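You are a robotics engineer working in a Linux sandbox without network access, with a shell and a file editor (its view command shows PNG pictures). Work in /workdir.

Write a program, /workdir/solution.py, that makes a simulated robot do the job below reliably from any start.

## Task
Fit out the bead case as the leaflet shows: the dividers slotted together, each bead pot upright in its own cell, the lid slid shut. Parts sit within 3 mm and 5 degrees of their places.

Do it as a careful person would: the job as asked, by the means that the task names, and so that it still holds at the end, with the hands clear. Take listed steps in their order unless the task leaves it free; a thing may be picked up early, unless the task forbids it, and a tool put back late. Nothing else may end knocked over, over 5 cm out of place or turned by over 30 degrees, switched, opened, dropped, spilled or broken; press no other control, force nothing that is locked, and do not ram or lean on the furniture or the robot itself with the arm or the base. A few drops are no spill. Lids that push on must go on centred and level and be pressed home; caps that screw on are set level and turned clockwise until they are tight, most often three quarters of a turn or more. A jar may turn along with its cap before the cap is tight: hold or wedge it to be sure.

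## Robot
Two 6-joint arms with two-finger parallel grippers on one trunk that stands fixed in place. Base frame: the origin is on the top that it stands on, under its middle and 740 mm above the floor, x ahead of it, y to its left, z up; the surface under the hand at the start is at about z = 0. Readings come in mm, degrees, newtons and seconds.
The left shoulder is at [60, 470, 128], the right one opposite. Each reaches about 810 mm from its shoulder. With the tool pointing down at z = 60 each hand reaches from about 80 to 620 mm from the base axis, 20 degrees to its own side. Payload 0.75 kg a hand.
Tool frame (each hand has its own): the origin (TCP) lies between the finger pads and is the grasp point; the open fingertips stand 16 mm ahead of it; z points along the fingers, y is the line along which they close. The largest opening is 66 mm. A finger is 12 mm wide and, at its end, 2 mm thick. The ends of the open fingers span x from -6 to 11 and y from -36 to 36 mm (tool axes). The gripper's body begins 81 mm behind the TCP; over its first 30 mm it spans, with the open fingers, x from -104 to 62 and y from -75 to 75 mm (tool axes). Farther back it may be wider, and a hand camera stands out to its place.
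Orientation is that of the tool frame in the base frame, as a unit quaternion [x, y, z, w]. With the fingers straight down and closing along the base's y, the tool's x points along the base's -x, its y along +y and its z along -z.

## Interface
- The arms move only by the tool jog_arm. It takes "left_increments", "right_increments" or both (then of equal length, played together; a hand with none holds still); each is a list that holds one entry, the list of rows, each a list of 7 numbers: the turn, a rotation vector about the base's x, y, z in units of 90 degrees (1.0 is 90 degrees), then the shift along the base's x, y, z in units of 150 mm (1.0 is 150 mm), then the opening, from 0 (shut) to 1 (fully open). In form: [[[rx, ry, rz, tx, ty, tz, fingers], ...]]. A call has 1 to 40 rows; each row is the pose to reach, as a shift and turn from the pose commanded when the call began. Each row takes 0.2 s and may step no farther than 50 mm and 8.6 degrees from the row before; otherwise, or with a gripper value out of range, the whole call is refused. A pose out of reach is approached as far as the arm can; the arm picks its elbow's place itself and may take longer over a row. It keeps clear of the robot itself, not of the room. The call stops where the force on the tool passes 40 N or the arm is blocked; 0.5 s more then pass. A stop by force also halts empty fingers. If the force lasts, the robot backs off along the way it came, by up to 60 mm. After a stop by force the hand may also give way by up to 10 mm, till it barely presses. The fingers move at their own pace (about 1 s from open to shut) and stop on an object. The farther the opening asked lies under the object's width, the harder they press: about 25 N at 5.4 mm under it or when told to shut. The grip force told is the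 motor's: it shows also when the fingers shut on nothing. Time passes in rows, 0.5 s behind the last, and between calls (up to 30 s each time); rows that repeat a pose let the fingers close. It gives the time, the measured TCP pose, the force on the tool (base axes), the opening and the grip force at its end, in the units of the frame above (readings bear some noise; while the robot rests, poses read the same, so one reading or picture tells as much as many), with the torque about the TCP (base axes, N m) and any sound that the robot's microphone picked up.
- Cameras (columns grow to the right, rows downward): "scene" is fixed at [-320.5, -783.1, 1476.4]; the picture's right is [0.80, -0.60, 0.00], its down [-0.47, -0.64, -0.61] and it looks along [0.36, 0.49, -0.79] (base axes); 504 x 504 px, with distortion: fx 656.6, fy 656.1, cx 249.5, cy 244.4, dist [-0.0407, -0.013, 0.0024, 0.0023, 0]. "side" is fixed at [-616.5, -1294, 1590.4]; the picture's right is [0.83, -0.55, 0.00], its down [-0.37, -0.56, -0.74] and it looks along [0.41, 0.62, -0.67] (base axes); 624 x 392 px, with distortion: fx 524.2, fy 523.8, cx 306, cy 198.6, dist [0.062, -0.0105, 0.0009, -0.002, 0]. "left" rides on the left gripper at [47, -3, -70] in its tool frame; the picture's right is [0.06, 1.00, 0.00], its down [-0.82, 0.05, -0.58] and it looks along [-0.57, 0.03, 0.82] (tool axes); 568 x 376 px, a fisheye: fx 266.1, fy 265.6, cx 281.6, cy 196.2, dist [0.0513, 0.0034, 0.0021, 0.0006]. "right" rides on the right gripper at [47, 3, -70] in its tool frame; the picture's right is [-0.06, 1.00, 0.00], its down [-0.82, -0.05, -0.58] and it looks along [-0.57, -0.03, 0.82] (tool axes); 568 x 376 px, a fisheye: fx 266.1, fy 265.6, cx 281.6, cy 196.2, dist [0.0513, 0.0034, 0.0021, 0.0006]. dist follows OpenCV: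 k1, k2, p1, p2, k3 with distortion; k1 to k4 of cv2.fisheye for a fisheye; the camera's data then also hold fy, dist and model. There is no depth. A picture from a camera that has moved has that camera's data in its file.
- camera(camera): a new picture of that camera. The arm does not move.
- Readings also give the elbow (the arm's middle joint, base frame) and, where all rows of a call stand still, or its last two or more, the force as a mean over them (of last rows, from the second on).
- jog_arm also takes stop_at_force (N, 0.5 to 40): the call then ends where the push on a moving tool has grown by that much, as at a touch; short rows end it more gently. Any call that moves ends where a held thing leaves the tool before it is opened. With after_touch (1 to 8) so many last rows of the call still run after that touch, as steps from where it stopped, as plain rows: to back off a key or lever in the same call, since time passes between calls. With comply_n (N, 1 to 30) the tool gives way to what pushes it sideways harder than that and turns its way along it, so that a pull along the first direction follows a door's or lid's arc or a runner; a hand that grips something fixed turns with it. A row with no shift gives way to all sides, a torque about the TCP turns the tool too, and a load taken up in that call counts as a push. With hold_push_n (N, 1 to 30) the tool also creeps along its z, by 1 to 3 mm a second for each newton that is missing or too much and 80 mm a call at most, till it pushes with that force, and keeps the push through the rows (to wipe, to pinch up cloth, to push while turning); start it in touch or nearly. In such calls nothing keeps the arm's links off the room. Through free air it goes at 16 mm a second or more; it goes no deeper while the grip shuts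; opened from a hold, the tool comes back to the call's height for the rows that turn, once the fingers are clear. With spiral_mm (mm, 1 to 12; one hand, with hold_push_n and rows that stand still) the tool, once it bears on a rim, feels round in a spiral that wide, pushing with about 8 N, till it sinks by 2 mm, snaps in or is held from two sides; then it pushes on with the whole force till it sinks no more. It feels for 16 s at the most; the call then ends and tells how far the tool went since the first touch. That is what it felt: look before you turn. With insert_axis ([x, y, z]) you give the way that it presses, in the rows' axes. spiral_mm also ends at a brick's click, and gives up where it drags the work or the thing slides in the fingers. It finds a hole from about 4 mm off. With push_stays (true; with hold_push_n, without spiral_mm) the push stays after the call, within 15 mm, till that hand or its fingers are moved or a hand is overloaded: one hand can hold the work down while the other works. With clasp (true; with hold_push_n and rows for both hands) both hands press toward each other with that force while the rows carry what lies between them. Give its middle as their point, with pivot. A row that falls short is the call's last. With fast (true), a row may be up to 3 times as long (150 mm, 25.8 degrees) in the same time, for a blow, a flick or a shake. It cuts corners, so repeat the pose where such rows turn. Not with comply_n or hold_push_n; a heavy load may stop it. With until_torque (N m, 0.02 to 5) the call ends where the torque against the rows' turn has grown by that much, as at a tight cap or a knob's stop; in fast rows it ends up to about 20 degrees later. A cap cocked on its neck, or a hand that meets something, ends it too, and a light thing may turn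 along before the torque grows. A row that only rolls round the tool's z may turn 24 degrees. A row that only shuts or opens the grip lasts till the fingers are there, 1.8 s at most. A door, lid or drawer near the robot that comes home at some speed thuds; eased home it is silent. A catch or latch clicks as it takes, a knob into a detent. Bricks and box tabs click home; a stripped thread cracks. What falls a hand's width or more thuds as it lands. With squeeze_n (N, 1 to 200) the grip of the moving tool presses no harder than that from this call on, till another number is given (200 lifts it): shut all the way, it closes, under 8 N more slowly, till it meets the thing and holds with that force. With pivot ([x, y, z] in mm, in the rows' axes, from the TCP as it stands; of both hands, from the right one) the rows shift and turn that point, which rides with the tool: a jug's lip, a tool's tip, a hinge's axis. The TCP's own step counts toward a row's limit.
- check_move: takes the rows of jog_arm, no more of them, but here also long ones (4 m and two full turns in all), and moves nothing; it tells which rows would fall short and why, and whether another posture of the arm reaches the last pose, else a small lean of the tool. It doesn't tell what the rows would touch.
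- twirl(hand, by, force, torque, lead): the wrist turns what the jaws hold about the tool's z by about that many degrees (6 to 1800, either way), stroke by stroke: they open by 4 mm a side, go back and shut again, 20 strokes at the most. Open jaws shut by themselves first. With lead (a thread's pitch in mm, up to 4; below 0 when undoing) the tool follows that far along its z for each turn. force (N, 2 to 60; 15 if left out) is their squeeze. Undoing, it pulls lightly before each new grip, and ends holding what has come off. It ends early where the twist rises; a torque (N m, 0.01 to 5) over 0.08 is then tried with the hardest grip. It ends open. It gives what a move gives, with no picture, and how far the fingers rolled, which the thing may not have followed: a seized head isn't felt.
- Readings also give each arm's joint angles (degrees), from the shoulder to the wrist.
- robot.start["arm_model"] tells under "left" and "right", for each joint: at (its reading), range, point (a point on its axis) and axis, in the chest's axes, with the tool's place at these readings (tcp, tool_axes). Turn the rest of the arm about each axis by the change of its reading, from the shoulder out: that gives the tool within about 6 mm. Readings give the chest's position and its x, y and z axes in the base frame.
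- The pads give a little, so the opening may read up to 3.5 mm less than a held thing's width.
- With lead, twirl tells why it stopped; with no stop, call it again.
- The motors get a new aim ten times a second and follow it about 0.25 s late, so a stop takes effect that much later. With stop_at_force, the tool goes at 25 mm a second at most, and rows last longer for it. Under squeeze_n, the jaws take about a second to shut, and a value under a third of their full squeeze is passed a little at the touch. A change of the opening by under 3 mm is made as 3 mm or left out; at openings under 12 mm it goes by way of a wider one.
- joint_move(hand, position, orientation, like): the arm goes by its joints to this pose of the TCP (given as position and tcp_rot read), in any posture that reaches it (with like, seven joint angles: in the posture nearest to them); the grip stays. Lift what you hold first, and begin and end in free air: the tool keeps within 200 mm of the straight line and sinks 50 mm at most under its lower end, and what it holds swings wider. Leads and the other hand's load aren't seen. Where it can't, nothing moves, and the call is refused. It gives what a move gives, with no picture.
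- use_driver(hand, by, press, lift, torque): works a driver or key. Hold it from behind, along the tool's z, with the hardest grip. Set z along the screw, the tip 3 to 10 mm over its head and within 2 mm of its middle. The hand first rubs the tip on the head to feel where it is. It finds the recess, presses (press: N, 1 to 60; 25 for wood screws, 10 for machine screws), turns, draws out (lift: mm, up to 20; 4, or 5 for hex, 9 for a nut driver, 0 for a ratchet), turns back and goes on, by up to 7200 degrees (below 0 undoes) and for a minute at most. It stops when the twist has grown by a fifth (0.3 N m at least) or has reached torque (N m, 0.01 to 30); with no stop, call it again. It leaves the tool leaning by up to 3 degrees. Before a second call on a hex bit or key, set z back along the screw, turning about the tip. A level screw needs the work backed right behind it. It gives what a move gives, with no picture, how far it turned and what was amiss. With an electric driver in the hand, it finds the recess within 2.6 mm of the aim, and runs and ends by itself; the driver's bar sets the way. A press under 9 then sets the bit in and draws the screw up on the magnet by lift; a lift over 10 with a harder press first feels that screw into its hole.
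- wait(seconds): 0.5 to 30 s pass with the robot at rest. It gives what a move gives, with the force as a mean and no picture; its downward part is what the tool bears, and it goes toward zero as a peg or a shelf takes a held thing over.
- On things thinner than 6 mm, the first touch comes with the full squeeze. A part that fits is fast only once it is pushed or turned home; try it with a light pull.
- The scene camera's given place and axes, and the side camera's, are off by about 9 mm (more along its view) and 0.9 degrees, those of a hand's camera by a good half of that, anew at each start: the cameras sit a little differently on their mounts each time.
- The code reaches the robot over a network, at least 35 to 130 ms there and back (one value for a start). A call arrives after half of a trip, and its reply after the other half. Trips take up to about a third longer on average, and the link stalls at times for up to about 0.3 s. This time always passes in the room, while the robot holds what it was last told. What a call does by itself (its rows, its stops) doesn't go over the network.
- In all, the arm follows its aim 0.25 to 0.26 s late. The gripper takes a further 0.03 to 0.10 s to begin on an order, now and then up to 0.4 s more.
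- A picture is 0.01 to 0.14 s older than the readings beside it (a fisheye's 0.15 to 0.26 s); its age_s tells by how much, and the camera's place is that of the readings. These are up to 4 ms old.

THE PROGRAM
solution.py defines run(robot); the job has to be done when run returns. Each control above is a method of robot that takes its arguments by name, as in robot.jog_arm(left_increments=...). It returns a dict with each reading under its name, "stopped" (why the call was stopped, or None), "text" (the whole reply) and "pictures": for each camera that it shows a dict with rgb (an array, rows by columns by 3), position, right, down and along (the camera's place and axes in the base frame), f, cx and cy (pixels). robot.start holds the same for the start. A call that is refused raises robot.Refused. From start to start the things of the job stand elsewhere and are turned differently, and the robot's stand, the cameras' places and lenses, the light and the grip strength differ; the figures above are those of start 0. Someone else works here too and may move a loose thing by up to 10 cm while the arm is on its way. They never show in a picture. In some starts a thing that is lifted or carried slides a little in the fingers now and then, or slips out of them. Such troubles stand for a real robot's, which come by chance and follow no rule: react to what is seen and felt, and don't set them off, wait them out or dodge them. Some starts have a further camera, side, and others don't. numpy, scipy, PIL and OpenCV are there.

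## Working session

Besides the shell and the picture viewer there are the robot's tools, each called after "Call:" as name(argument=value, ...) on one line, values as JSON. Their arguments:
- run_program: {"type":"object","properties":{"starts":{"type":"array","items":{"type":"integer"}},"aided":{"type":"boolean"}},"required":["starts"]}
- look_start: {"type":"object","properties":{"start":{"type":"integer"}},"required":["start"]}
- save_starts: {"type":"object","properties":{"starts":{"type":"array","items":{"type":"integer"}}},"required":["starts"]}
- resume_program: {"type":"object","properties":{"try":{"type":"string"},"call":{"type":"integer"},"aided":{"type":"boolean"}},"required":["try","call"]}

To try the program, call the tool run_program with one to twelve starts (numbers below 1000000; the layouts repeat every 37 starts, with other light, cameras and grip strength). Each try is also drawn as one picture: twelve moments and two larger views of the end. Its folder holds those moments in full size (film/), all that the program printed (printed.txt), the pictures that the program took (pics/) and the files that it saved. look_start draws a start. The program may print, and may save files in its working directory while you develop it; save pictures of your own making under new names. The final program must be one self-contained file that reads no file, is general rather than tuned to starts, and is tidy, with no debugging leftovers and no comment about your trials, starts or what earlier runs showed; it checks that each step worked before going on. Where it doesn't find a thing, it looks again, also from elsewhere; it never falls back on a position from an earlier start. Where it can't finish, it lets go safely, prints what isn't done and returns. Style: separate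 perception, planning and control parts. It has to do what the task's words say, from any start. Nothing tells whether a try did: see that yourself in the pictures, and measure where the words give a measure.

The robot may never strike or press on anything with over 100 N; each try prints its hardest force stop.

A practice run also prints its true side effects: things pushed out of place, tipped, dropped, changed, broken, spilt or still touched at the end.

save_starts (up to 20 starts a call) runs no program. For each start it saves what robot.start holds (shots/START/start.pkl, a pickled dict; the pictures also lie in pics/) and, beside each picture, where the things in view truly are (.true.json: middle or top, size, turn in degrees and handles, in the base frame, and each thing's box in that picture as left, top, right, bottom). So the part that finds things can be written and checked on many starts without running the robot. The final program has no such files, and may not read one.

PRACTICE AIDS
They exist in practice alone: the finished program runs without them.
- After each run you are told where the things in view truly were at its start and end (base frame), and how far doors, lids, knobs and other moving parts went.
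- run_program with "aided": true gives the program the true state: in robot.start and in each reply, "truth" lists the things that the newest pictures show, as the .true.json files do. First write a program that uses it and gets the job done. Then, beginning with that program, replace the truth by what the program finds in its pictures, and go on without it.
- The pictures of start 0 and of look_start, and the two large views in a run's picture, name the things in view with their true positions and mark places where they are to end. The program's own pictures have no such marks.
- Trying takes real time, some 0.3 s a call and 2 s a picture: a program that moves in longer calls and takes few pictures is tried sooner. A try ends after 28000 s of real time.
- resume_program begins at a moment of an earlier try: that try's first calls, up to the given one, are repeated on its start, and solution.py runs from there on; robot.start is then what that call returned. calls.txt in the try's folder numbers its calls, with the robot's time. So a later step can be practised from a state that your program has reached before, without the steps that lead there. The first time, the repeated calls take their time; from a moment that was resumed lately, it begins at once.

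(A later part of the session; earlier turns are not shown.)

```bash
cd /workdir && cat src/60_control.py src/70_scout.py
```

```text
# ======================================================================================
# Control
# ======================================================================================

SAG = np.array([0, -0.148, -0.148, 0, 0, 0])
FRICTION = np.array([0.25, 0.3, 0.45, 0.12, 0.13, 0.42])
LOADED_FRICTION = np.array([0, 0.065, 0, 0, 0, 0])
ROW_SHIFT, ROW_TURN, MOST_ROWS = 48.0, 8.3, 40


class Link:
    """The line to the robot; hands each reply's readings to the world model."""

    def __init__(self, robot, world):
        self.robot, self.world = robot, world
        world.note(robot.start)

    def call(self, name, **arguments):
        try:
            reply = getattr(self.robot, name)(**arguments)
        except self.robot.Refused as refusal:
            raise Trouble(f"{name} was refused: {refusal}") from refusal
        if "left_position" in reply:
            self.world.note(reply)
        return reply


class Drive:
    """Moves one arm in the space of its joint readings and makes up for sag and joint friction."""

    def __init__(self, link, wrist):
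        self.link, self.wrist, self.arm = link, wrist, wrist.arm
        self.aim, self.adrift = self.arm.forward(wrist.q), True
        self.opening = min(wrist.gap, FULL_GAP)
        self.bias, self.grit = np.zeros(6), np.ones(6)

    def rows(self, aims, opening):
        """Increments from the present aim; their rotation vectors run on beyond half a turn."""
        rows, last = [], np.zeros(3)
        for pose in aims:
            vector = untwist(pose @ inverse(self.aim))[:3]
            last = min(vector, vector - 360 * unit(vector), key=functools.partial(math.dist, last))
            rows.append([*last / 90, *(pose - self.aim)[:3, 3] / 150, opening / FULL_GAP])
        return {self.wrist.side + "_increments": [rows]}

    def permits(self, postures, opening):
        """Asks the robot whether the arm could go through some postures."""
        way = [*np.linspace(self.wrist.q, postures[0], 9)[1:], *postures[1:]]
        reply = self.link.call("check_move", **self.rows([self.arm.forward(self.resting(q)) for q in way], opening))
        return "fall short" not in reply["text"]

    def play(self, aims):
        """Sends commanded poses as rows."""
        poses, last = [], self.aim
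        for pose in aims:
            distance, angle = apart(last, pose)
            count = max(1, math.ceil(distance / ROW_SHIFT), math.ceil(angle / ROW_TURN))
            poses += [between(last, pose, (k + 1) / count) for k in range(count)]
            last = pose
        while poses:
            chunk = [poses.pop(0)]
            while poses and len(chunk) < MOST_ROWS and apart(self.aim, poses[0])[1] < 170:
                chunk.append(poses.pop(0))
            reply = self.link.call("jog_arm", **self.rows(chunk, self.opening))
            hitch = reply["stopped"] or next((key for key in reply if "out of reach" in key), None)
            if hitch:
                self.aim, self.adrift = self.arm.forward(self.resting(self.wrist.q)), True
                raise Trouble(f"the {self.wrist.side} arm stopped: {hitch}")
            self.aim = chunk[-1]

    def resting(self, q):
        """The command under which the arm rests at some readings."""
        return q + SAG * self.arm.loads(q) + self.bias

    def follow(self, path, learn):
        """Leads each joint by its friction, then rests the aim where no joint creeps on."""
        path, aims = np.array([self.wrist.q, *path]), []
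        for k in range(1, len(path)):
            way = np.clip((path[min(k + 1, len(path) - 1)] - path[max(k - 2, 0)]) / 0.1, -1, 1)
            aims.append(self.resting(path[k]) + way * (FRICTION + LOADED_FRICTION * self.arm.loads(path[k])) * self.grit)
        self.play([self.arm.forward(q) for q in (*aims, aims[-1], *[self.resting(path[-1])] * 3)])
        if learn:
            miss = np.clip(path[-1] - self.wrist.q, -0.5, 0.5) * np.abs(way)
            self.bias += 0.12 * miss
            self.grit = np.clip(self.grit + 0.15 * miss * way, 0.4, 2.0)

    def set_fingers(self, opening):
        self.opening = opening
        self.play([self.aim] * 3)

    def anchor(self):
        """Gives the arm an absolute aim, so that later increments start from a known pose."""
        q = self.resting(self.wrist.q)
        q += max(0, 30 - q[2]) * np.array([0, -0.7, 1, 0, -0.3, 0])
        aim = self.arm.forward(q)
        self.link.call("joint_move", hand=self.wrist.side, position=aim[:3, 3].tolist(),
                       orientation=Rotation.from_matrix(aim[:3, :3]).as_quat().tolist(), like=np.insert(q, 2, 0).tolist())
        self.aim, self.adrift = aim, False


def eased(count):
    """Shares of a way, in steps that begin and end gently."""
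    return (1 - np.cos(np.linspace(0, math.pi, count + 1)[1:])) / 2


class Hand:
    """One arm with its gripper and camera, moved to true poses in the room."""

    def __init__(self, link, planner, side):
        self.link, self.planner, self.side, self.world = link, planner, side, link.world
        self.wrist = self.world.wrists[side]
        self.drive, self.width = Drive(link, self.wrist), 0.0

    @property
    def load(self):
        return next((thing for thing in self.world.parts if thing.carrier is self.wrist), None)

    def grip(self):
        """The tool's pose on its load."""
        if self.load is None:
            raise Trouble(f"the {self.side} hand holds nothing")
        return inverse(self.load.pose()) @ self.wrist.pose()

    def picture(self):
        return View(self.world, self.side, self.link.call("camera", camera=self.side)["pictures"][self.side])

    def follow(self, path, touching=False):
        try:
            self.drive.follow(path, learn=not touching)
        except Trouble:
            self.link.call("wait", seconds=1.0)
            raise
        finally:
            self.check_hold()

    def travel(self, q, gap=FULL_GAP):
        """Goes through free air to a posture; empty fingers open to the gap on the way."""
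        if self.drive.adrift:
            self.drive.anchor()
        load, path = self.load, []
        corners = self.planner.path(self.side, q, self.wrist.gap if load else max(gap, self.wrist.gap), load)
        for a, b in zip(corners, corners[1:]):
            shares = eased(1 + len(self.planner.line(self.side, a, b, 22 if load else 28)))
            path += [a + (b - a) * share for share in shares]
        self.drive.opening = self.drive.opening if load else gap
        self.follow(path or [q])

    def travel_to(self, pose, gap=FULL_GAP):
        q = self.wrist.readings(pose)
        if q is None or q[2] < 22:
            raise Trouble(f"the {self.side} hand cannot reach that far")
        self.travel(q, gap)

    def park(self):
        rest = self.planner.rest(self.side)
        if np.abs(self.wrist.q - rest).max() > 4:
            self.travel(rest)

    def slide(self, pose, step=9.0, touching=False):
        """Moves the tool on a straight line."""
        here = self.wrist.pose()
        distance, angle = apart(here, pose)
        count = max(1, math.ceil(distance / step), math.ceil(angle / 3))
        path = [self.wrist.readings(between(here, pose, share)) for share in eased(count)]
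        if any(q is None for q in path):
            raise Trouble(f"the {self.side} hand cannot reach that far")
        self.follow(path, touching)

    def miss(self, pose):
        """How far the fingertips or the load are from where a tool pose puts them: across and up."""
        here, load = self.wrist.pose(), self.load
        points = apply(inverse(here) @ load.pose(), load.shape.skin) if load else TIP[None]
        errors = apply(here, points) - apply(pose, points)
        return np.linalg.norm(errors[:, :2], axis=1).max(), errors[np.argmax(np.abs(errors[:, 2])), 2]

    def settle(self, pose, across=0.9, up=1.8, tries=5):
        """Goes to a pose and corrects until the joints have come to rest near enough to it."""
        for _ in range(tries):
            miss = self.miss(pose)
            if miss[0] < across and abs(miss[1]) < up:
                break
            self.slide(pose)

    def lift(self, height):
        """Goes straight up, or as far up as the arm reaches."""
        for share in (1.0, 0.8, 0.6, 0.4):
            pose = shift(z=height * share) @ self.wrist.pose()
            q = self.wrist.readings(pose)
            if q is not None and q[2] > 23:
                return self.slide(pose, touching=True)

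    def check_hold(self):
        load = self.load
        if load and not 0.8 * self.width - 2 < self.wrist.gap < self.width + 3:
            load.lose()
            raise Trouble(f"the {load.name} is not in the fingers")

    def grasp(self, thing, spin, grip):
        """Shuts the fingers; they centre the part between them."""
        off = untwist(inverse(thing.pose() @ spin @ grip.pose) @ self.wrist.pose()) * (0, 1, 0, 1, 0, 1)
        self.drive.set_fingers(0.0)
        self.width = grip.width
        thing.put(self.wrist.pose() @ inverse(grip.pose @ twist(off)), free_doubt(0.3, 0.6), self.wrist)
        thing.loosen((0, 1.5, 0, 1, 0, 1))
        self.check_hold()
# ======================================================================================
# The job: looking around
# ======================================================================================

STANDING_ROAMS = [level_doubt(0.1, 0.05, 0.02), level_doubt(4, 2), level_doubt(18, 9)]
LYING_ROAMS = [lying_doubt(0.3, 0.5), lying_doubt(5, 5)]
HELD_ROAMS = [(0.1, 0.3, 0.1, 0.15, 0.05, 0.15), (0.7, 5, 0.7, 3, 0.3, 3), (2, 18, 2, 9, 0.5, 9)]
OVERVIEWS = (("right", -40), ("left", 100), ("right", -220), ("left", 280))


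class Scout:
    """Takes the cameras to where they can find, measure and check things."""

    def __init__(self, world, planner, hands):
        self.world, self.planner, self.hands, self.blank = world, planner, hands, {}

    def look(self, hand):
        """Takes a picture; pots that it shows to be gone from their places count as lost."""
        view, world = hand.picture(), self.world
        for pot in world.pots if world.lid.carrier is None else ():
            if pot.local is not None and pot.carrier in (None, world.case) and apart(view.camera(), pot.pose())[0] < 330:
                paint = world.paint(view, pot)
                if paint is not None and pot.colour.distance(paint) > 3.5 and not ((fit := world.see(view, pot, 1)) and fit.quality > 0.3):
                    pot.lose()
        return view

    def visit(self, side, target, merit, distances, **options):
        """Brings a camera to the best place that it can get to for a look at a target."""
        for q in self.planner.vantages(self.blank[side], target, merit, distances, **options)[:4]:
            try:
                self.hands[side].travel(q)
                return self.look(self.hands[side])
            except Trouble as trouble:
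                print("Looking from elsewhere:", trouble)
        return None

    def alone(self, side):
        """Parks the other hand; this one makes way first if need be."""
        hand, other = self.hands[side], self.hands[self.world.other(side)]
        try:
            other.park()
        except Trouble:
            hand.park()
            other.park()
        return hand

    def calibrate(self):
        """Finds the case and learns both arms' errors from views of it."""
        world, case, views = self.world, self.world.case, []
        for hand in self.hands.values():
            hand.park()
        for side, y in OVERVIEWS * 2:
            if case.local is None:
                hand = self.alone(side)
                hand.travel(hand.wrist.arm.solve(shift(290, y, 270) @ downward()))
                view = self.own_fingers(hand)
                world.find_case(view, 315, y)
        if case.local is None:
            raise Trouble("the case was not found")
        for side in sorted(SIDES, key=lambda side: side != view.side):
            views += self.study_case(self.alone(side))
        for view in views:
            view.develop(world.gains[view.side])
        x, y = case.pose()[:2, 3]
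        mosaic = Mosaic(views, (x - 280, x + 280, y - 600, y + 600), 5.0, world.screen)
        poses = mosaic.sweep(world.board, BOARD_TOP, heading(case.pose()) + np.arange(-6, 7, 2), 3)
        if not world.adopt(world.board, [(pose, level_doubt(6, 1.5)) for pose in poses], views, good=0.6, looks=6):
            raise Trouble("the board was not found")
        world.recalibrate(views)
        self.planner.explored = True
        return views

    def own_fingers(self, hand):
        """Takes a picture and learns from it how the camera sits on the hand."""
        view = self.blank[hand.side] = hand.picture()
        self.world.see_fingers(view)
        return view

    def study_case(self, hand, wanted=8):
        """Looks at the case from above, then in postures that differ as much as may be."""
        world, case, views, postures = self.world, self.world.case, [], []
        middle = apply(case.pose(), (0, 0, 40))
        above = shift(middle[0] - 15, middle[1] + math.copysign(60, hand.wrist.arm.shoulder[1]), 270) @ downward()
        hand.travel(next(q for share in np.linspace(0, 1, 9) if (q := self.planner.reach(
            hand.side, between(above, hand.wrist.pose(q=self.planner.rest(hand.side)), share))) is not None))
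        view = self.own_fingers(hand)

        def merit(view):
            novelty = min(np.linalg.norm((view.q - q) * (2, 1.5, 1, 1, 1, 0.5)) for q in postures)
            return min(view.locate(apply(case.pose(), case.shape.skin))[1].mean(), 0.85) + 0.001 * min(novelty, 25 * len(postures) + 25)

        for _ in range(2 * wanted):
            postures.append(hand.wrist.q)
            if view and (fit := world.see(view, case, 0.58)) and fit.quality >= 0.58:
                world.balance(view)
                views.append(view)
                if len(views) == wanted:
                    return views
            view = self.visit(hand.side, apply(case.pose(), (0, 0, 40)), merit, (200, 290), slant=20)
        raise Trouble(f"the {hand.side} camera does not show the case well")

    def cover(self, points, views, distances):
        """Adds views until each of the points has been seen from near, as far as the arms allow."""
        def shown(view):
            rays = points - view.camera()[:3, 3]
            length = np.linalg.norm(rays, axis=1)
            near = (length < 1.25 * distances[1]) & (rays[:, 2] < -0.68 * length)
            return near & view.locate(points + (0, 0, 20))[1] & view.locate(points, self.world.screen(view))[1]

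        views, unseen = list(views), np.ones(len(points), bool)
        for view in views:
            unseen &= ~shown(view)
        while unseen.any():
            first = points[unseen][np.argmin(points[unseen, 1])]
            around = unseen & (np.linalg.norm(points - first, axis=1) < 170)
            side = SIDES[bool(points[around, 1].mean() < 0)]
            self.alone(side)
            view = self.visit(side, points[around].mean(0), lambda view: shown(view) @ (unseen + 2.0 * around), distances)
            unseen &= np.linalg.norm(points - first, axis=1) > 45
            if view:
                views.append(view)
                unseen &= ~shown(view)
        return views

    def comb(self, distances, radius=math.inf, views=()):
        """Looks for the parts whose places are not known, within a radius of where they were."""
        world, fixtures = self.world, self.planner.fixtures()
        missing = [thing for thing in world.parts if thing.local is None]
        points = apply(world.board.pose(), lattice(np.arange(-240, 241, 30), np.arange(-420, 511, 30), [15]))
        points = points[Solids(fixtures + world.placed()).distances(points).min(0) > 8]
        if radius < math.inf:
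            places = [thing.last_seen[:2] for thing in missing if thing.last_seen is not None]
            points = points[[any(math.dist(point[:2], place) < radius for place in places) for point in points]]
        if missing and len(points) and (views := self.cover(points, views, distances)):
            low, high = points.min(0) - 50, points.max(0) + 50
            world.find(missing, views, (low[0], high[0], low[1], high[1]), fixtures)

    def search(self):
        """Finds the parts whose places are not known: near where they were, then everywhere, ever closer."""
        self.comb((190, 250), 135)
        for distances in ((270, 330), (190, 240), (160, 210)):
            self.comb(distances)
        missing = [thing.name for thing in self.world.parts if thing.local is None]
        if missing:
            raise Trouble("not found: " + ", ".join(missing))

    def survey(self):
        """Finds everything; the dividers are told apart only in a closer look."""
        self.comb((270, 330), views=self.calibrate())
        for divider in self.world.long + self.world.short:
            if divider.local is not None:
                divider.lose()
        self.search()

    def watch(self, side, things, distances=(170, 300), **options):
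        """Brings a camera to where it measures some things best."""
        middle = np.mean([apply(thing.pose(), thing.shape.middle) for thing in things], 0)
        return self.visit(side, middle, lambda view: -sum(self.world.vagueness(view, thing) for thing in things),
                          distances, slant=35, aside=0.6, **options)

    def confirm(self, views, thing):
        """Whether the views show a thing about where it is expected; None if it is out of their sight."""
        held, is_case = isinstance(thing.carrier, Wrist), thing is self.world.case
        enough = 0.46 if is_case else 0.24 if not is_pot(thing) else 0.3 if held else 0.35
        roams = HELD_ROAMS if held else LYING_ROAMS if lean(thing.pose()) > 30 else STANDING_ROAMS[:2 + is_case]
        quality = self.world.follow(views, thing, roams, enough)
        return None if quality is None else quality >= enough

    def take_stock(self, things):
        """Checks where the case is, and that those of the things that were put in it are still there."""
        world, case = self.world, self.world.case
        free = [side for side in SIDES if self.hands[side].load is None]
        if len(free) < 2 and self.confirm([self.look(hand) for hand in self.hands.values()], case):
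            return
        for side in sorted(free, key=lambda side: side != self.nearest_side(case)) * 2:
            self.alone(side)
            view = self.watch(side, [case, *(thing for thing in things if thing.carrier is case)], (170, 240))
            if view and (self.confirm([view], case) or world.find_case(view, *case.pose()[:2, 3])):
                for thing in things:
                    if thing.carrier is case and not self.confirm([view], thing):
                        self.inspect(side, thing)
                return
        raise Trouble("the case does not show")

    def inspect(self, side, thing):
        """Looks twice from near for a thing in the case before it counts as lost."""
        for _ in range(2):
            view = self.watch(side, [thing], (130, 200))
            if view:
                self.confirm([view], self.world.case)
            if view is None or thing.local is None or self.confirm([view], thing) is not False:
                return
        thing.lose()

    def nearest_side(self, thing):
        return min(SIDES, key=lambda side: np.linalg.norm(self.world.wrists[side].arm.shoulder - thing.pose()[:3, 3]))

    def examine_lying(self, pot):
        """Takes a close look at a pot on its side to be sure which end is the cap."""
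        side, evidence = self.nearest_side(pot), 0.0
        self.alone(side)
        for _ in range(3):
            view = self.watch(side, [pot], (150, 200))
            if view is None or pot.local is None:
                raise Trouble(f"the {pot.name} does not show")
            pose = pot.pose()
            if not self.world.adopt(pot, [(pose @ flip, lying_doubt(3, 10)) for flip in (turn(), turn(x=180))], [view], 0.33):
                pot.lose()
                raise Trouble(f"the {pot.name} has been moved")
            evidence = evidence * np.sign(pose[:3, 2] @ pot.pose()[:3, 2]) + self.world.cap_evidence(view, pot)
            if evidence < 0:
                pot.put(pot.pose() @ turn(x=180), lying_doubt(1.5, 3))
                evidence = -evidence
            if evidence > 1.5:
                break
```

```bash
cd /workdir && cat src/50_world.py
```

```text
# ======================================================================================
# Perception: finding the things of the job
# ======================================================================================

SIDES = ("left", "right")
BOARD_TOP, CASE_FLOOR, DIVIDER_HIGH, LID_REST = 12.0, 5.2, 14.0, 8.0
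WOOD_RGB, USUAL_GAINS = np.array([162.0, 138.0, 103.0]), np.array([1.035, 1.0, 0.99])
WOOD, GREEN_MAT = Colour(0.062, 0.12, 25, 255, 0.75), Colour(-0.09, -0.016, 15, 100, 0.6)
PALE_WOOD, DARK_WOOD = Colour(0.02, 0.067, 60, 255, 0.8), Colour(0.07, 0.075, 0, 95, 0.5)
GLOSSY_DARK_WOOD = Colour(0.07, 0.05, 0, 130, 0.2)
POT_COLOURS = {"red": Colour(0.38, 0.17, 20, 255, 0.45), "orange": Colour(0.235, 0.255, 30, 255, 0.5),
               "yellow": Colour(0.07, 0.32, 40, 255, 0.45), "green": Colour(-0.28, 0.08, 25, 255, 0.35),
               "teal": Colour(-0.26, -0.13, 30, 255, 0.38), "blue": Colour(-0.075, -0.31, 25, 255, 0.4),
               "purple": Colour(0.115, -0.22, 25, 255, 0.45), "pink": Colour(0.205, 0.015, 50, 255, 0.5),
               "white": Colour(-0.008, -0.004, 75, 255, cast=0.02)}
CASE_RIM = np.r_[lattice((-80, 80), np.linspace(-80, 80, 9), (58,)), lattice(np.linspace(-70, 70, 9), (92,), (58,))]


def level_doubt(across, about, up=0.1):
    """The doubt about a thing that stands on a level top."""
    return np.array([0.05, 0.05, about, across, across, up])


def lying_doubt(across, about):
    """The doubt about a pot on its side; its own x axis points down."""
    return np.array([about, 1.0, 0.1, 0.6, across, across])


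def free_doubt(across, about):
    return np.array([about] * 3 + [across] * 3, float)


def is_pot(thing):
    return isinstance(thing.shape, PotShape)


class View:
    """A hand camera's picture together with the arms' readings at that moment."""

    def __init__(self, world, side, data):
        self.side, self.data, self.wrist = side, data, world.wrists[side]
        self.q, self.gap = self.wrist.q, self.wrist.gap
        self.other = world.wrists[world.other(side)]
        self.other_q, self.other_gap = self.other.q, self.other.gap
        self.develop(world.gains[side])

    def develop(self, gains):
        self.gains, self.picture = gains, Picture(self.data, gains)
        self.picture.mask_fingers(inverse(self.wrist.mount()), self.gap)

    def camera(self, value=None):
        return self.wrist.camera(value, self.q)

    def locate(self, points, blocked=None):
        """The pixels of points in the room, and which of them show."""
        in_view = apply(inverse(self.camera()), points)
        pixels = self.picture.project(in_view)
        seen = (Picture.sample(self.picture.room, pixels) > 2) & (in_view[..., 2] > 20)
        if blocked:
            seen[seen] = ~blocked(in_view[seen])
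        return pixels, seen

    def fullness(self, points):
        """Grows with the share of the points that show and with their nearness."""
        return self.locate(points)[1].mean() / math.dist(self.camera()[:3, 3], points.mean(0))


def fullest(views, thing):
    """Some views, in the order of how well they may show a thing."""
    points = apply(thing.pose(), thing.shape.skin)
    return sorted(views, key=lambda view: -view.fullness(points))


class Mosaic:
    """Several views laid over each other on level planes, within a region (x0, x1, y0, y1)."""

    def __init__(self, views, region, step, screen=lambda view: None):
        self.views, self.screens, self.step, self.planes = views, [screen(view) for view in views], step, {}
        self.xs, self.ys = np.arange(region[0], region[1], step), np.arange(region[2], region[3], step)

    def plane(self, z):
        """For each sighting of a grid point: the point's number, its colour, its knots and a weight."""
        if z not in self.planes:
            points, sightings = lattice(self.xs, self.ys, [z]), []
            for view, blocked in zip(self.views, self.screens):
                pixels, seen = view.locate(points, blocked)
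                distances = np.linalg.norm(points[seen] - view.camera()[:3, 3], axis=1)
                samples = (Picture.sample(image, pixels[seen]) for image in (view.picture.rgb, view.picture.knots))
                sightings.append((np.flatnonzero(seen), *samples, np.minimum(1, (300 / distances) ** 3)))
            self.planes[z] = [np.concatenate(column) for column in zip(*sightings)]
        return self.planes[z]

    def sweep(self, thing, height, yaws, most):
        """The level poses that best suit a thing's look, the best first."""
        inside, around, size = thing.shape.inside, thing.shape.around, (len(self.xs), len(self.ys))
        points = np.r_[inside, around]
        shares = np.r_[np.full(len(inside), 1 / len(inside)), np.full(len(around), -0.7 / max(len(around), 1))]
        rim = math.ceil(np.hypot(*points[:, :2].T).max() / self.step) + 1
        scores = np.zeros((len(yaws), *size))
        for z in np.unique(points[:, 2]):
            numbers, colours, knots, weights = self.plane(height + z)
            likeness = thing.colour.likeness(colours) * (knots if is_pot(thing) else 1)
            total = np.bincount(numbers, weights * (likeness - 0.2), math.prod(size))
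            layer = np.pad((total / (0.3 + np.bincount(numbers, weights, math.prod(size)))).reshape(size), rim)
            chosen = points[:, 2] == z
            for k, yaw in enumerate(yaws):
                cells = np.rint(apply(turn(z=yaw), points[chosen])[:, :2] / self.step).astype(int) + rim
                for (i, j), share in zip(cells, shares[chosen]):
                    scores[k] += share * layer[i:i + size[0], j:j + size[1]]
        poses, apart_by = [], np.clip(np.ptp(inside, axis=0)[:2] * 0.7, 22, 60) * (0.6 if thing.shape.slim else 1, 1)
        while len(poses) < most and scores.max() > 0.08:
            k, i, j = np.unravel_index(np.argmax(scores), scores.shape)
            poses.append(shift(self.xs[i], self.ys[j], height) @ turn(z=yaws[k]))
            offsets = apply(inverse(poses[-1]), lattice(self.xs, self.ys, [0]))[:, :2] / apart_by
            scores[:, np.linalg.norm(offsets, axis=1).reshape(size) < 1] = -1
        return poses


class World:
    """Everything that the program knows of the room, learnt from the hand cameras."""

    def __init__(self, arms):
        self.belief = Belief()
        self.wrists = {side: Wrist(self.belief, side, arms[side]) for side in SIDES}
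        self.gains, self.casts = {side: np.ones(3) for side in SIDES}, {side: [] for side in SIDES}
        thing = functools.partial(Thing, self.belief)
        self.case, self.board = thing("case", case_shape(), WOOD), thing("board", board_shape(), GREEN_MAT)
        self.lid = thing("lid", lid_shape(), DARK_WOOD)
        self.long = [thing(f"long divider {k}", divider_shape(174.6, 30, 1), PALE_WOOD) for k in (1, 2)]
        self.short = [thing(f"short divider {k}", divider_shape(150.4, 26, -1), GLOSSY_DARK_WOOD) for k in (1, 2)]
        self.pots = [thing(f"{name} pot", PotShape(), colour) for name, colour in POT_COLOURS.items()]
        self.parts = [*self.long, *self.short, self.lid, *self.pots]

    @staticmethod
    def other(side):
        return SIDES[side == "left"]

    def note(self, reply):
        for side, wrist in self.wrists.items():
            wrist.note(wrist.arm.joints(reply), reply[side + "_finger_gap"])

    def placed(self, *without):
        """The loose things whose places are known, as placed solids."""
        return [(thing.pose(), thing.shape) for thing in (self.case, *self.parts)
                if thing.local is not None and thing not in without]

    def screen(self, view, thing=None, fixtures=()):
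        """A test for points, in the camera's frame, that the other arm, another thing or a fixture hides."""
        back, arm = inverse(view.camera()), view.other.solids(view.other_q, view.other_gap)
        placed = [(back @ pose, solid) for pose, solid in (*self.placed(thing), *arm, *fixtures)]
        placed = [(inverse(pose), apply(pose, solid.middle), solid) for pose, solid in placed]

        def blocked(points):
            result, rays = np.zeros(len(points), bool), unit(points)
            for relation, middle, solid in placed:
                near = np.flatnonzero(middle @ middle - np.maximum(rays @ middle, 0) ** 2 < solid.radius ** 2)
                if len(near):
                    result[near] |= solid.hides(apply(relation, points[near]), relation[:3, 3], 0.4)
            return result
        return blocked

    @staticmethod
    def relation(view, thing):
        """A thing's pose in a camera as a function of the unknowns, and the blocks it uses."""
        names = list(dict.fromkeys([*view.wrist.names, (view.side, "mount"), *thing.names]))
        return (lambda value: inverse(view.camera(value)) @ thing.pose(value)), names

    def see(self, view, thing, enough):
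        """Fits a thing near where it is expected, and learns from a good fit. None if it does not show."""
        if not view.locate(apply(thing.pose(), thing.shape.skin))[1].any():
            return None
        pose_of, names = self.relation(view, thing)
        expected, spread = self.belief.predict(pose_of, names)
        fit = track(view.picture, thing.shape, thing.colour, expected, 1.5 * spread, self.screen(view, thing))
        if fit is None or fit.count < thing.shape.least:
            return None
        if fit.quality >= enough:
            self.belief.absorb(pose_of, names, fit)
        return fit

    def follow(self, views, thing, roams, enough):
        """Fits a thing that may have moved by one of the roams, preferring the first ones.

        Gives the quality of the fit, or None if no view shows the thing."""
        before, outcomes, counts = self.belief.save(), [], []
        for rank, roam in enumerate(roams):
            thing.loosen(roam)
            fits = [fit for view in views if (fit := self.see(view, thing, enough - 0.05))]
            if fits:
                counts.append(sum(fit.count for fit in fits))
                quality = np.average([fit.quality for fit in fits], weights=[fit.count * (fit.quality + 0.01) for fit in fits])
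                quality *= min(1, counts[-1] / (0.8 * counts[0]))
                outcomes.append((quality - 0.07 * rank, quality, self.belief.save()))
            self.belief.restore(before)
            if not outcomes or max(outcome[0] for outcome in outcomes) > 0.72 - 0.14 * rank:
                break
        _, quality, after = max(outcomes, key=lambda outcome: outcome[0], default=(0, None, before))
        if outcomes and quality >= enough:
            self.belief.restore(after)
        return quality

    def align(self, views, divider):
        """A divider's long edges fit anywhere along it; tries where on that line its ends and slots fit too."""
        offsets, scores, spread = np.arange(-33, 34, 3), 0, np.diag(np.square([0.2, 0.5, 0.2, 0.4, 1.0, 0.4]))
        for view in views:
            expected, blocked = inverse(view.camera()) @ divider.pose(), self.screen(view, divider)
            fits = [track(view.picture, divider.shape, divider.colour, expected @ shift(y=y), spread, blocked) for y in offsets]
            scores += np.array([(fit.quality - 0.25) * fit.count if fit else 0 for fit in fits])
        if abs(offset := offsets[np.argmax(scores + 4 * (offsets == 0))]) > 3:
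            divider.put(divider.pose() @ shift(y=offset), (1, 0.5, 0.3, 0.5, 2.5, 0.5), divider.carrier)
            for view in views:
                self.see(view, divider, 0.25)

    def vagueness(self, view, thing):
        """How far off, in mm, a thing's outline might be after a fit in this view."""
        trace = Trace(view.picture, thing.shape, inverse(view.camera()) @ thing.pose(), self.screen(view, thing))
        lever = np.r_[[math.radians(thing.shape.radius)] * 3, 1, 1, 1]
        weight = trace.weight(np.minimum(trace.share, 1)) / np.outer(lever, lever) + np.eye(6) / 9
        return math.sqrt(np.linalg.inv(weight).trace())

    def see_fingers(self, view):
        """Learns how the camera sits on the hand from the fingers in its picture."""
        pose_of, names = (lambda value: inverse(view.wrist.mount(value))), [(view.side, "mount")]
        fit = track(Picture(view.data), fingers_shape(view.gap), WOOD, *self.belief.predict(pose_of, names))
        if fit is None or fit.quality < 0.5:
            return False
        self.belief.absorb(pose_of, names, fit)
        view.develop(view.gains)
        return True

    def balance(self, view):
        """Learns a camera's colour cast from the case's rim; a part of that cast is only the light there."""
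        pixels, seen = view.locate(apply(self.case.pose(), CASE_RIM))
        colours = Picture.sample(view.picture.rgb, pixels[seen]) / view.gains
        if len(colours) > 8 and np.median(colours, 0).max() < 240:
            gains = (WOOD_RGB / np.median(colours, 0)) ** 0.6 * USUAL_GAINS ** 0.4
            self.casts[view.side].append(gains / gains.mean())
            self.gains[view.side] = np.median(self.casts[view.side], 0)

    def recalibrate(self, views):
        """Fits all views anew and learns the arms' errors again, linearised at what is known now."""
        facts, now = [], self.belief.value()
        for view in views:
            view.develop(self.gains[view.side])
            pose_of, names = (lambda value, wrist=view.wrist: inverse(wrist.mount(value))), [(view.side, "mount")]
            if view.gap > 60 and sum(fact[2] == names for fact in facts) < 3:
                fit = track(Picture(view.data), fingers_shape(view.gap), WOOD, pose_of(now), np.eye(6))
                facts.append((view, pose_of, names, fit))
            for thing, doubt in ((self.case, free_doubt(3.5, 0.85)), (self.board, free_doubt(1.7, 0.4))):
                pose_of, names = self.relation(view, thing)
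                fit = track(view.picture, thing.shape, thing.colour, pose_of(now), np.diag(doubt ** 2), self.screen(view, thing))
                facts.append((view, pose_of, names, fit))
        readings = [(wrist, wrist.q, wrist.gap) for wrist in self.wrists.values()]
        for _ in range(2):
            around = self.belief.mean.copy()
            for wrist in self.wrists.values():
                wrist.forget()
            for thing in (self.case, self.board):
                self.belief.reset(thing.name, level_doubt(30, 10))
            for view, pose_of, names, fit in facts:
                view.wrist.note(view.q, view.gap)
                if fit is not None and fit.quality > 0.58 and fit.count > 60:
                    self.belief.absorb(pose_of, names, fit, around)
            for wrist, q, gap in readings:
                wrist.note(q, gap)

    def adopt(self, thing, guesses, views, enough=0.5, good=1.0, looks=3):
        """Tries guesses (pose, doubt) in the fullest views and keeps the best; gives its quality."""
        before = self.belief.save()
        best, best_quality = (thing.local, thing.carrier, before), 0.0
        for pose, doubt in guesses:
            self.belief.restore(before)
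            thing.put(pose, doubt)
            seen = {}
            for view in fullest(views, thing):
                if fit := self.see(view, thing, 0.35):
                    seen[view] = fit.quality
                if len(seen) == looks or max(seen.values(), default=1) < (0.25, 0.4)[len(seen) > 1]:
                    break
            quality = np.mean(list(seen.values())) - 0.05 / len(seen) if seen else 0.0
            if quality > max(best_quality, enough) and self.plausible(thing, seen):
                best, best_quality = (thing.local, None, self.belief.save()), quality
                if quality >= good:
                    break
        thing.local, thing.carrier, after = best
        self.belief.restore(after)
        return best_quality

    def plausible(self, thing, views):
        """A part lies within no other, a divider is not the board's rim and hides the mat, a pot has its own colour."""
        if thing not in self.parts:
            return True
        if Solids(self.placed(thing)).gap(apply(thing.pose(), thing.shape.inside)) < (4 if thing.shape.slim else 1):
            return False
        if thing.shape.slim:
            colours = np.concatenate([self.colours(view, thing) for view in views])
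            bare = np.sum(GREEN_MAT.distance(colours) < np.minimum(thing.colour.distance(colours), 2))
            return bare < 0.2 * len(colours) and abs(abs(apply(inverse(self.board.pose()), thing.pose()[:3, 3])[0]) - 158) > 10
        paints = [paint for view in views if (paint := self.paint(view, thing)) is not None] if is_pot(thing) else []
        return not paints or min(self.pots, key=lambda pot: pot.colour.distance(np.array(paints)).mean()) is thing

    def colours(self, view, thing):
        """The colours at those of a thing's inner points that show."""
        pixels, seen = view.locate(apply(thing.pose(), thing.shape.inside), self.screen(view, thing))
        return Picture.sample(view.picture.rgb, pixels[seen])

    def paint(self, view, pot):
        """The colour that a pot shows; None if it is mostly hidden."""
        colours = self.colours(view, pot)
        return np.median(colours, 0) if len(colours) > 0.8 * len(pot.shape.inside) else None

    def cap_evidence(self, view, pot):
        """Above zero if the end that is taken for the cap has the neck line and no beads."""
        eye = apply(inverse(pot.pose()), view.camera()[:3, 3])
        angles = math.atan2(eye[1], eye[0]) + np.linspace(-0.8, 0.8, 25)
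        heights = np.arange(6.0, 17.1, 0.5)
        marks = []
        for end in (1, -1):
            points = np.array([[(17 * math.cos(a), 17 * math.sin(a), end * z) for z in heights] for a in angles])
            pixels, seen = view.locate(apply(pot.pose(), points))
            if not seen.all():
                return 0.0
            change = np.diff(np.log(Picture.sample(view.picture.rgb, pixels) + 10), axis=1)
            common = change.mean(0)
            marks.append(np.abs(common[heights[1:] < 13]).mean() - np.abs(change - common)[:, heights[1:] > 12].mean())
        return 100 * (marks[0] - marks[1])

    def ground(self, point):
        """The height of what lies under a point: the case's floor, the board or the table."""
        for thing, half, height in ((self.case, (76, 88), BOARD_TOP + CASE_FLOOR), (self.board, (160, 400), BOARD_TOP)):
            if (np.abs(apply(inverse(thing.pose()), point)[:2]) < half).all():
                return height
        return 0.0

    def pot_guesses(self, pot, point, across=5.0):
        """A pot near a point may stand or lie; one that fell may also stand on its cap."""
        place = shift(point[0], point[1], self.ground(point))
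        lying = [(place @ shift(z=17.7) @ turn(z=yaw) @ turn(y=90), lying_doubt(across, 18)) for yaw in range(0, 360, 45)]
        standing = [(place @ shift(z=20) @ flip, level_doubt(across, 0.1, 0.4)) for flip in (turn(), turn(x=180))]
        return [standing[0], *lying] + standing[1:] * pot.fell

    def find_case(self, view, x, y):
        """Looks through a view for the case, somewhere about a point."""
        mosaic = Mosaic([view], (x - 260, x + 260, y - 380, y + 380), 5.0)
        poses = mosaic.sweep(self.case, BOARD_TOP, range(-30, 31, 6), 3)
        return self.adopt(self.case, [(pose, level_doubt(15, 5)) for pose in poses], [view], enough=0.55, looks=1) > 0

    def find(self, things, views, region, fixtures):
        """Looks through views for things whose places are not known."""
        mosaic = Mosaic(views, region, 3.5, lambda view: self.screen(view, None, fixtures))
        yaws = heading(self.board.pose()) + np.arange(-12, 13, 4)
        for thing in things:
            if is_pot(thing):
                spots = [pose[:3, 3] * (1, 1, 0.2) for pose in mosaic.sweep(thing, 24, [0], 30)]
                spots = [spot for spot in spots if Solids(fixtures).gap(spot[None]) > 12][:6]
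                guesses = [guess for spot in spots for guess in self.pot_guesses(thing, spot)]
            else:
                height = BOARD_TOP + (LID_REST if thing is self.lid else DIVIDER_HIGH)
                guesses = [(pose, level_doubt(4, 2.5)) for pose in mosaic.sweep(thing, height, yaws, 8)]
            if self.adopt(thing, guesses, views, enough=0.38, good=0.52) and thing.shape.slim:
                self.align(fullest(views, thing)[:3], thing)
```

```bash
cd /workdir && cat src/40_vision.py src/45_belief.py
```

```text
# ======================================================================================
# Perception: pictures and edges
# ======================================================================================

FINGER_OUTLINE = np.array([(-27.8, 7.1, -54), (-2.4, 0, 15.7), (7.6, 0, 15.7), (7.6, 1.4, 15.7),
                           (13.4, 15.1, -14.1), (17, 24, -26), (19, 45, -36), (0, 70, -50), (-40, 60, -80)])


class Colour:
    """A paint: its red-green and yellow-blue tint, its range of brightness, how pale and how warm or cold it may look."""

    def __init__(self, red, yellow, dimmest=0, brightest=255, palest=1.0, cast=0.0):
        self.tint, self.palest, self.cast = np.array([red, yellow]), palest, cast
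        self.levels = math.log(dimmest + 10), math.log(brightest + 10)

    def distance(self, rgb, vivid=False):
        """How far colours are from this paint, in steps that can just be told apart."""
        level = rgb.mean(-1) + 10
        red, yellow = tint_of(rgb)
        size = self.tint @ self.tint
        palest = 1.0 if vivid and size > 0.03 else self.palest
        share = np.clip((red * self.tint[0] + yellow * self.tint[1]) / (size + 1e-9), palest, 1.5)
        red, yellow = red - share * self.tint[0], yellow - share * self.tint[1]
        warmth = np.clip(0.55 * red + 0.83 * yellow, -self.cast, self.cast)
        off = np.hypot(red - 0.55 * warmth, yellow - 0.83 * warmth)
        shade = np.log(level) - np.clip(np.log(level), *self.levels)
        return np.hypot(off / (0.016 + 0.1 * share * math.sqrt(size)), shade / 0.25)

    def likeness(self, rgb):
        return sum(0.5 / (1 + (self.distance(rgb, vivid) / 2) ** 4) for vivid in (False, True))


def tint_of(rgb):
    total = rgb.sum(-1) + 30
    return (rgb[..., 0] - rgb[..., 1]) / total, ((rgb[..., 0] + rgb[..., 1]) / 2 - rgb[..., 2]) / total


class Picture:
    """One picture of a hand camera with its fisheye lens."""

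    def __init__(self, data, gains=1.0):
        self.rgb = cv2.GaussianBlur((data["rgb"] * gains).astype(np.float32), (0, 0), 0.6)
        self.focal, self.centre = np.array([data["f"], data["fy"]]), np.array([data["cx"], data["cy"]])
        self.lens = np.array(data["dist"], float)
        self.mask_fingers(None, 0)

    def project(self, points):
        radius = np.hypot(points[..., 0], points[..., 1]) + 1e-9
        angle = np.arctan2(radius, points[..., 2])
        k, a = self.lens, angle * angle
        bent = angle * (1 + a * (k[0] + a * (k[1] + a * (k[2] + a * k[3]))))
        return points[..., :2] * (bent / radius)[..., None] * self.focal + self.centre

    def mask_fingers(self, tool, gap):
        """Notes for each pixel how far it is from the fingers and from the picture's rim."""
        rows, columns = self.rgb.shape[:2]
        free = np.zeros((rows, columns), np.uint8)
        cv2.circle(free, tuple(int(c) for c in self.centre), int(1.16 * self.focal[0]), 1, -1)
        free[[0, -1]], free[:, [0, -1]] = 0, 0
        for side in (-1, 1) if tool is not None else ():
            corners = (FINGER_OUTLINE + (0, gap / 2, 0)) * (1, side, 1)
            line = np.linspace(corners, np.roll(corners, -1, 0), 8, axis=1).reshape(-1, 3)
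            cv2.fillPoly(free, [self.project(apply(tool, line)).round().astype(np.int32)], 0)
        self.room = cv2.distanceTransform(free, cv2.DIST_L2, 3)

    def knots(self):
        """Near 1 where edges of several directions lie close together, as they do at a pot."""
        level = cv2.GaussianBlur(np.log(self.rgb + 30), (0, 0), 1.0)
        down, right = np.gradient(level, axis=(0, 1)) * (self.room > 4)[..., None]
        a, b, c = (cv2.GaussianBlur(product.mean(2), (0, 0), 8) for product in (right * right, right * down, down * down))
        return np.clip(np.sqrt(np.abs((a + c) / 2 - np.hypot((a - c) / 2, b))) / 0.01 - 0.5, 0, 1)

    @staticmethod
    def sample(image, pixels):
        flat = pixels.reshape(-1, 2).astype(np.float32)
        count = len(flat)
        flat = np.pad(flat, ((0, -count % 1024 + 1024 * (count == 0)), (0, 0))).reshape(-1, 1024, 2)
        values = cv2.remap(image, flat, None, cv2.INTER_LINEAR, borderMode=cv2.BORDER_CONSTANT)
        return values.reshape(-1, *image.shape[2:])[:count].reshape(pixels.shape[:-1] + image.shape[2:])

    def ridges(self, trace, colour, reach, most=5):
        """The likeliest colour steps along each normal: their offsets and strengths (0 to 1)."""
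        steps = np.arange(-math.ceil(reach) - 2, math.ceil(reach) + 2.1, 0.5)
        line = trace.pixels[:, None] + steps[:, None] * trace.normals[:, None]
        beside = trace.normals[:, None, ::-1] * (1.3, -1.3)
        colours = sum(self.sample(self.rgb, line + k * beside) for k in (-1, 0, 1)) / 3
        change = colours[:, 4:-2] - colours[:, 2:-4]
        slope = np.linalg.norm(change - 0.4 * change.mean(2, keepdims=True), axis=2)
        before, here, after = slope[:, :-2], slope[:, 1:-1], slope[:, 2:]
        contrast = np.maximum(here - 1.0, 0) / (colours[:, 4:-4].mean(2) + 25)
        strength = contrast ** 2 / (contrast ** 2 + 0.045 ** 2) * (here >= before) * (here > after)
        strength *= self.sample(self.room, line[:, 4:-4]) > 2.0
        far, faint = colour.distance(colours), colour.distance(colours, vivid=True)
        behind, ahead = trace.covered[:, :1], trace.covered[:, 1:]
        inner, outer = np.where(behind, far[:, :-8], far[:, 8:]), np.where(behind, far[:, 8:], far[:, :-8])
        fading = np.where(behind, 1, -1) * (faint[:, 8:] - faint[:, :-8])
        border = (0.15 + 0.85 / (1 + (inner / 3.5) ** 4)) * np.clip(0.15 + 0.45 * fading, 0.05, 1)
        within = 0.3 + 0.7 / (1 + (np.maximum(inner, outer) / 4) ** 4)
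        strength *= np.where(behind != ahead, border, np.where(behind, within, 1.0))
        offsets = steps[4:-4] + np.clip((before - after) / (4 * (before - 2 * here + after) - 1e-6), -0.3, 0.3)
        best = np.argsort(-strength * (1 - 0.3 * (offsets / reach) ** 2), axis=1)[:, :most]
        return np.take_along_axis(offsets, best, 1), np.take_along_axis(strength, best, 1)


class Trace:
    """Where a shape's edges show in a picture, and how they move as its pose changes."""

    def __init__(self, picture, shape, pose, blocked):
        eye = inverse(pose)[:3, 3]
        points, tangents, groups = shape.contour(eye)
        in_view = apply(pose, points)
        pixels = picture.project(in_view)
        keep = np.flatnonzero((in_view[:, 2] > 10) & (picture.sample(picture.room, pixels) > 3.0))
        keep = keep[~blocked(in_view[keep])]
        points, tangents, groups, in_view, pixels = (a[keep] for a in (points, tangents, groups, in_view, pixels))
        motion = np.stack([picture.project(in_view + 0.01 * axis) - pixels for axis in pose[:3, :3].T], 2) / 0.01
        course = np.einsum("nij,nj->ni", motion, tangents)
        normals = unit(course)[:, ::-1] * (1, -1)
        pull = np.einsum("ni,nij->nj", normals, motion)
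        scale, speed = np.linalg.norm(pull, axis=1), np.linalg.norm(course, axis=1)
        aside = 1.8 * pull / scale[:, None] ** 2
        covered = np.stack([shape.hides(3 * (points + s * aside) - 2 * eye, eye, 0) for s in (-1, 1)], 1)
        covered &= shape.painted(points)[:, None]
        i, j = cKDTree(pixels).query_pairs(5.0, output_type="ndarray").T
        close = ((np.abs(((pixels[i] - pixels[j]) * normals[i]).sum(1)) < 2.2)
                 & (np.abs((normals[i] * normals[j]).sum(1)) > 0.97)
                 & (np.linalg.norm(np.cross(points[i] - points[j], tangents[i]), axis=1) > 1.5))
        crowded = np.isin(np.arange(len(points)), np.r_[i[close], j[close]])
        border = covered[:, 0] != covered[:, 1]
        lesser = np.where(border[i] != border[j], np.where(border[i], j, i), np.maximum(i, j))
        keep = (speed > 0.25 * scale) & ~np.isin(np.arange(len(points)), lesser[close])
        self.pixels, self.normals, self.groups = pixels[keep], normals[keep], groups[keep]
        self.covered, self.blur = covered[keep], np.hypot(0.25 + 0.5 * crowded, 0.15 * scale)[keep]
        self.slopes = np.c_[np.radians(np.cross(points, pull)), pull][keep]
        self.share = (np.minimum(speed, 1.0) * np.where(border, 1.5, 0.6))[keep]

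    def weights(self, trust):
        """The points of one edge err together, so a long edge counts for less than its sum."""
        return trust / (0.35 ** 2 + np.bincount(self.groups, trust)[self.groups] / 2 * self.blur ** 2)

    def weight(self, trust):
        return self.slopes.T @ (self.slopes * self.weights(trust)[:, None])


class Fit:
    """A pose found in a picture, with the weight of its evidence and how well the edges agree."""

    def __init__(self, pose, weight, pull, quality, count):
        self.pose, self.weight, self.pull, self.quality, self.count = pose, weight, pull, quality, count


def kinship(misses, strengths, width):
    return strengths * np.exp(-0.5 * np.square(misses / width))


def settle(trace, offsets, strengths, mean, spread, starts, widths):
    """Pulls each start toward the ridges near it; gives the steps and their scores."""
    stiffness, steps = np.linalg.inv(spread), starts
    for width in widths:
        misses = offsets - (steps @ trace.slopes.T)[..., None]
        near = kinship(misses, strengths, width)
        total = near.sum(2) + 0.15
        weights = 0.3 * trace.share / width ** 2 / total
        normal = np.einsum("mn,ni,nj->mij", weights * near.sum(2), trace.slopes, trace.slopes, optimize=True)
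        force = (weights * (near * misses).sum(2)) @ trace.slopes + (mean - steps) @ stiffness
        steps = steps + np.linalg.solve(normal + stiffness, force[..., None])[..., 0]
    near = kinship(offsets - (steps @ trace.slopes.T)[..., None], strengths, widths[-1]).max(2)
    strain = np.einsum("mi,ij,mj->m", steps - mean, stiffness, steps - mean)
    return steps, 0.4 * np.log(near + 0.15) @ trace.share - 0.5 * strain


def track(picture, shape, colour, expected, spread, blocked=lambda points: np.zeros(len(points), bool)):
    """Fits a shape whose pose in the camera is expected within the covariance spread."""
    pose, step, random = expected, np.zeros(6), np.random.default_rng(0)
    for radius in (40.0, 8.0, 3.0, 0.5):
        pose = pose @ twist(step)
        trace = Trace(picture, shape, pose, blocked)
        count = len(trace.pixels)
        if count < 8:
            return None
        search = np.linalg.inv(np.linalg.inv(spread) + 6 * trace.slopes.T @ trace.slopes / (count * radius ** 2))
        doubt = np.percentile(np.sqrt(np.einsum("ni,ij,nj->n", trace.slopes, search, trace.slopes)), 85)
        if radius > 1 and doubt < radius / 5:
            step = np.zeros(6)
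            continue
        offsets, strengths = picture.ridges(trace, colour, np.clip(3 * doubt, 3, 50))
        starts, width = np.zeros((1, 6)), max(0.8, doubt / 4)
        if doubt > 0.6:
            pool = random.standard_normal((1500, 6)) * random.uniform(0.3, 1.5, (1500, 1)) @ np.linalg.cholesky(search).T
            few = slice(None, None, 1 + count // 120)
            misses = (offsets[few] - (pool @ trace.slopes[few].T)[..., None]).astype(np.float32)
            scores = kinship(misses, strengths[few], width).max(2) @ trace.share[few]
            starts = np.r_[starts, pool[np.argsort(-scores)[:24]]]
        widths = np.geomspace(width, max(0.6, doubt / 15), 8)
        steps, scores = settle(trace, offsets, strengths, untwist(inverse(pose) @ expected), spread, starts, widths)
        step = steps[np.argmax(scores)]
    misses = offsets - (trace.slopes @ step)[:, None]
    near = kinship(misses, strengths, 0.6)
    miss, trust = np.take_along_axis(misses, near.argmax(1)[:, None], 1)[:, 0], near.max(1)
    pull, quality = trace.slopes.T @ (trace.weights(trust) * miss), float(np.average(trust, weights=trace.share))
    return Fit(pose @ twist(step), trace.weight(trust), pull, quality, len(trust))
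# ======================================================================================
# Perception: what is known of the arms and the things
# ======================================================================================

CAMERA_MOUNT = {"left": (-28.0, -26.4, 83.6, 47, -3, -70.2), "right": (-26.9, -28.55, 90.2, 47, 3, -70.6)}
ARM_DOUBT = {"offset": (2.5,) * 6, "flex": (0.01, 0.15, 0.8, 1.5, 2.0, 0.01), "base": (0.25,) * 3 + (3.0,) * 3,
             "mount": (0.6,) * 3 + (4.5, 4.5, 7.0), "slack": (0.06,) * 6}


class Belief:
    """One joint Gaussian over named blocks of six unknowns."""

    def __init__(self):
        self.mean, self.cov, self.blocks = np.zeros(0), np.zeros((0, 0)), {}

    def reset(self, name, doubt):
        if name not in self.blocks:
            self.blocks[name] = np.arange(6) + len(self.mean)
            self.mean, self.cov = np.pad(self.mean, (0, 6)), np.pad(self.cov, (0, 6))
        self.fade(name, 0.0, doubt)

    def fade(self, name, keep, doubt):
        """Keeps a share of what is known of a block and adds new doubt."""
        i = self.blocks[name]
        self.mean[i] *= keep
        self.cov[i] *= keep
        self.cov[:, i] *= keep
        self.cov[i, i] += np.square(doubt)

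    def widen(self, name, cov):
        self.cov[np.ix_(self.blocks[name], self.blocks[name])] += cov

    def save(self):
        return self.mean.copy(), self.cov.copy()

    def restore(self, saved):
        self.mean, self.cov = saved[0].copy(), saved[1].copy()

    def value(self, mean=None):
        mean = self.mean if mean is None else mean
        return lambda name: mean[self.blocks[name]]

    def linearise(self, pose_of, names, at):
        """The pose at a state, the state's entries that it depends on, and its slopes."""
        pose = pose_of(self.value(at))
        back, columns, slopes = inverse(pose), np.concatenate([self.blocks[n] for n in names]), []
        for column in columns:
            nudged = at.copy()
            nudged[column] += 1e-3
            slopes.append(untwist(back @ pose_of(self.value(nudged))) / 1e-3)
        return pose, columns, np.array(slopes).T

    def predict(self, pose_of, names):
        pose, columns, slopes = self.linearise(pose_of, names, self.mean)
        return pose, slopes @ self.cov[np.ix_(columns, columns)] @ slopes.T + 1e-4 * np.eye(6)

    def absorb(self, pose_of, names, fit, around=None):
        """Takes in a fit; it is linearised at around, or else at its own outcome."""
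        at = self.mean if around is None else around
        for _ in range(4):
            pose, columns, slopes = self.linearise(pose_of, names, at)
            cross = self.cov[:, columns] @ slopes.T
            miss = untwist(inverse(fit.pose) @ pose) + slopes @ (self.mean - at)[columns]
            gain = cross @ np.linalg.inv(np.eye(6) + fit.weight @ slopes @ cross[columns])
            mean = self.mean + gain @ (fit.pull - fit.weight @ miss)
            if around is not None or np.abs(mean - at).max() < 0.5:
                break
            at = mean
        cov = self.cov - gain @ fit.weight @ cross.T
        self.mean, self.cov = mean, (cov + cov.T) / 2


class Wrist:
    """Where one arm's tool and camera truly are, given its joint readings."""

    def __init__(self, belief, side, arm):
        self.belief, self.side, self.arm, self.q, self.gap = belief, side, arm, None, FULL_GAP
        self.mount_guess = twist(CAMERA_MOUNT[side])
        self.names = [(side, part) for part in ("offset", "flex", "base", "slack")]
        self.forget()

    def forget(self):
        for part, doubt in ARM_DOUBT.items():
            self.belief.reset((self.side, part), doubt)

    def note(self, q, gap):
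        """Takes new readings; the joints' play is partly new after a move."""
        if self.q is not None:
            keep = math.exp(-np.abs(q - self.q).max() / 20)
            doubt = np.multiply(ARM_DOUBT["slack"], math.sqrt(1 - keep ** 2))
            self.belief.fade((self.side, "slack"), keep, doubt)
        self.q, self.gap = q, gap

    def error(self, value, q):
        side = self.side
        return value((side, "offset")) + value((side, "flex")) * self.arm.loads(q) + value((side, "slack"))

    def base(self, value):
        return shift(*self.arm.shoulder) @ twist(value((self.side, "base"))) @ shift(*-self.arm.shoulder)

    def pose(self, value=None, q=None):
        value, q = value or self.belief.value(), self.q if q is None else q
        return self.base(value) @ self.arm.forward(q + self.error(value, q))

    def mount(self, value=None):
        return self.mount_guess @ twist((value or self.belief.value())((self.side, "mount")))

    def camera(self, value=None, q=None):
        return self.pose(value, q) @ self.mount(value)

    def links(self, q):
        value = self.belief.value()
        return self.base(value), self.arm.links(q + self.error(value, q))

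    def solids(self, q, gap):
        """The hand, the forearm and the upper arm as placed solids."""
        base, (elbow, wrist, _, tool) = self.links(q)
        return [(base @ tool, hand_solid(gap)), (base @ limb(elbow, wrist), post(36, -45, 325)),
                (base @ limb(self.arm.shoulder, elbow), post(45, -40, 330))]

    def readings(self, pose):
        """The joint readings at which the tool truly has this pose; None if out of reach."""
        value = self.belief.value()
        true = q = self.arm.solve(inverse(self.base(value)) @ pose)
        for _ in range(0 if true is None else 2):
            q = true - self.error(value, q)
        return q


class Thing:
    """A part whose pose is known relative to its carrier: the room, a wrist or another thing."""

    def __init__(self, belief, name, shape, colour):
        self.belief, self.name, self.shape, self.colour = belief, name, shape, colour
        self.carrier, self.local, self.last_seen, self.fell = None, None, None, False
        belief.reset(name, np.ones(6))

    @property
    def names(self):
        return [self.name] + (self.carrier.names if self.carrier else [])

    def put(self, pose, doubt, carrier=None):
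        self.carrier = carrier
        self.local = inverse(carrier.pose()) @ pose if carrier else pose
        self.belief.reset(self.name, doubt)

    def lose(self):
        self.last_seen, self.fell = self.pose()[:3, 3], self.fell or isinstance(self.carrier, Wrist)
        self.carrier, self.local = None, None

    def loosen(self, doubt):
        """Adds doubt; for a held thing it is given in the axes of the fingertips."""
        slopes = np.eye(6)
        if isinstance(self.carrier, Wrist):
            tips = inverse(self.local) @ shift(*TIP)
            slopes = np.array([untwist(tips @ twist(step) @ inverse(tips)) for step in slopes]).T
        self.belief.widen(self.name, slopes @ np.diag(np.square(doubt)) @ slopes.T)

    def pose(self, value=None):
        if self.local is None:
            raise Trouble(f"the place of the {self.name} is not known")
        value = value or self.belief.value()
        pose = self.local @ twist(value(self.name))
        return self.carrier.pose(value) @ pose if self.carrier else pose
```

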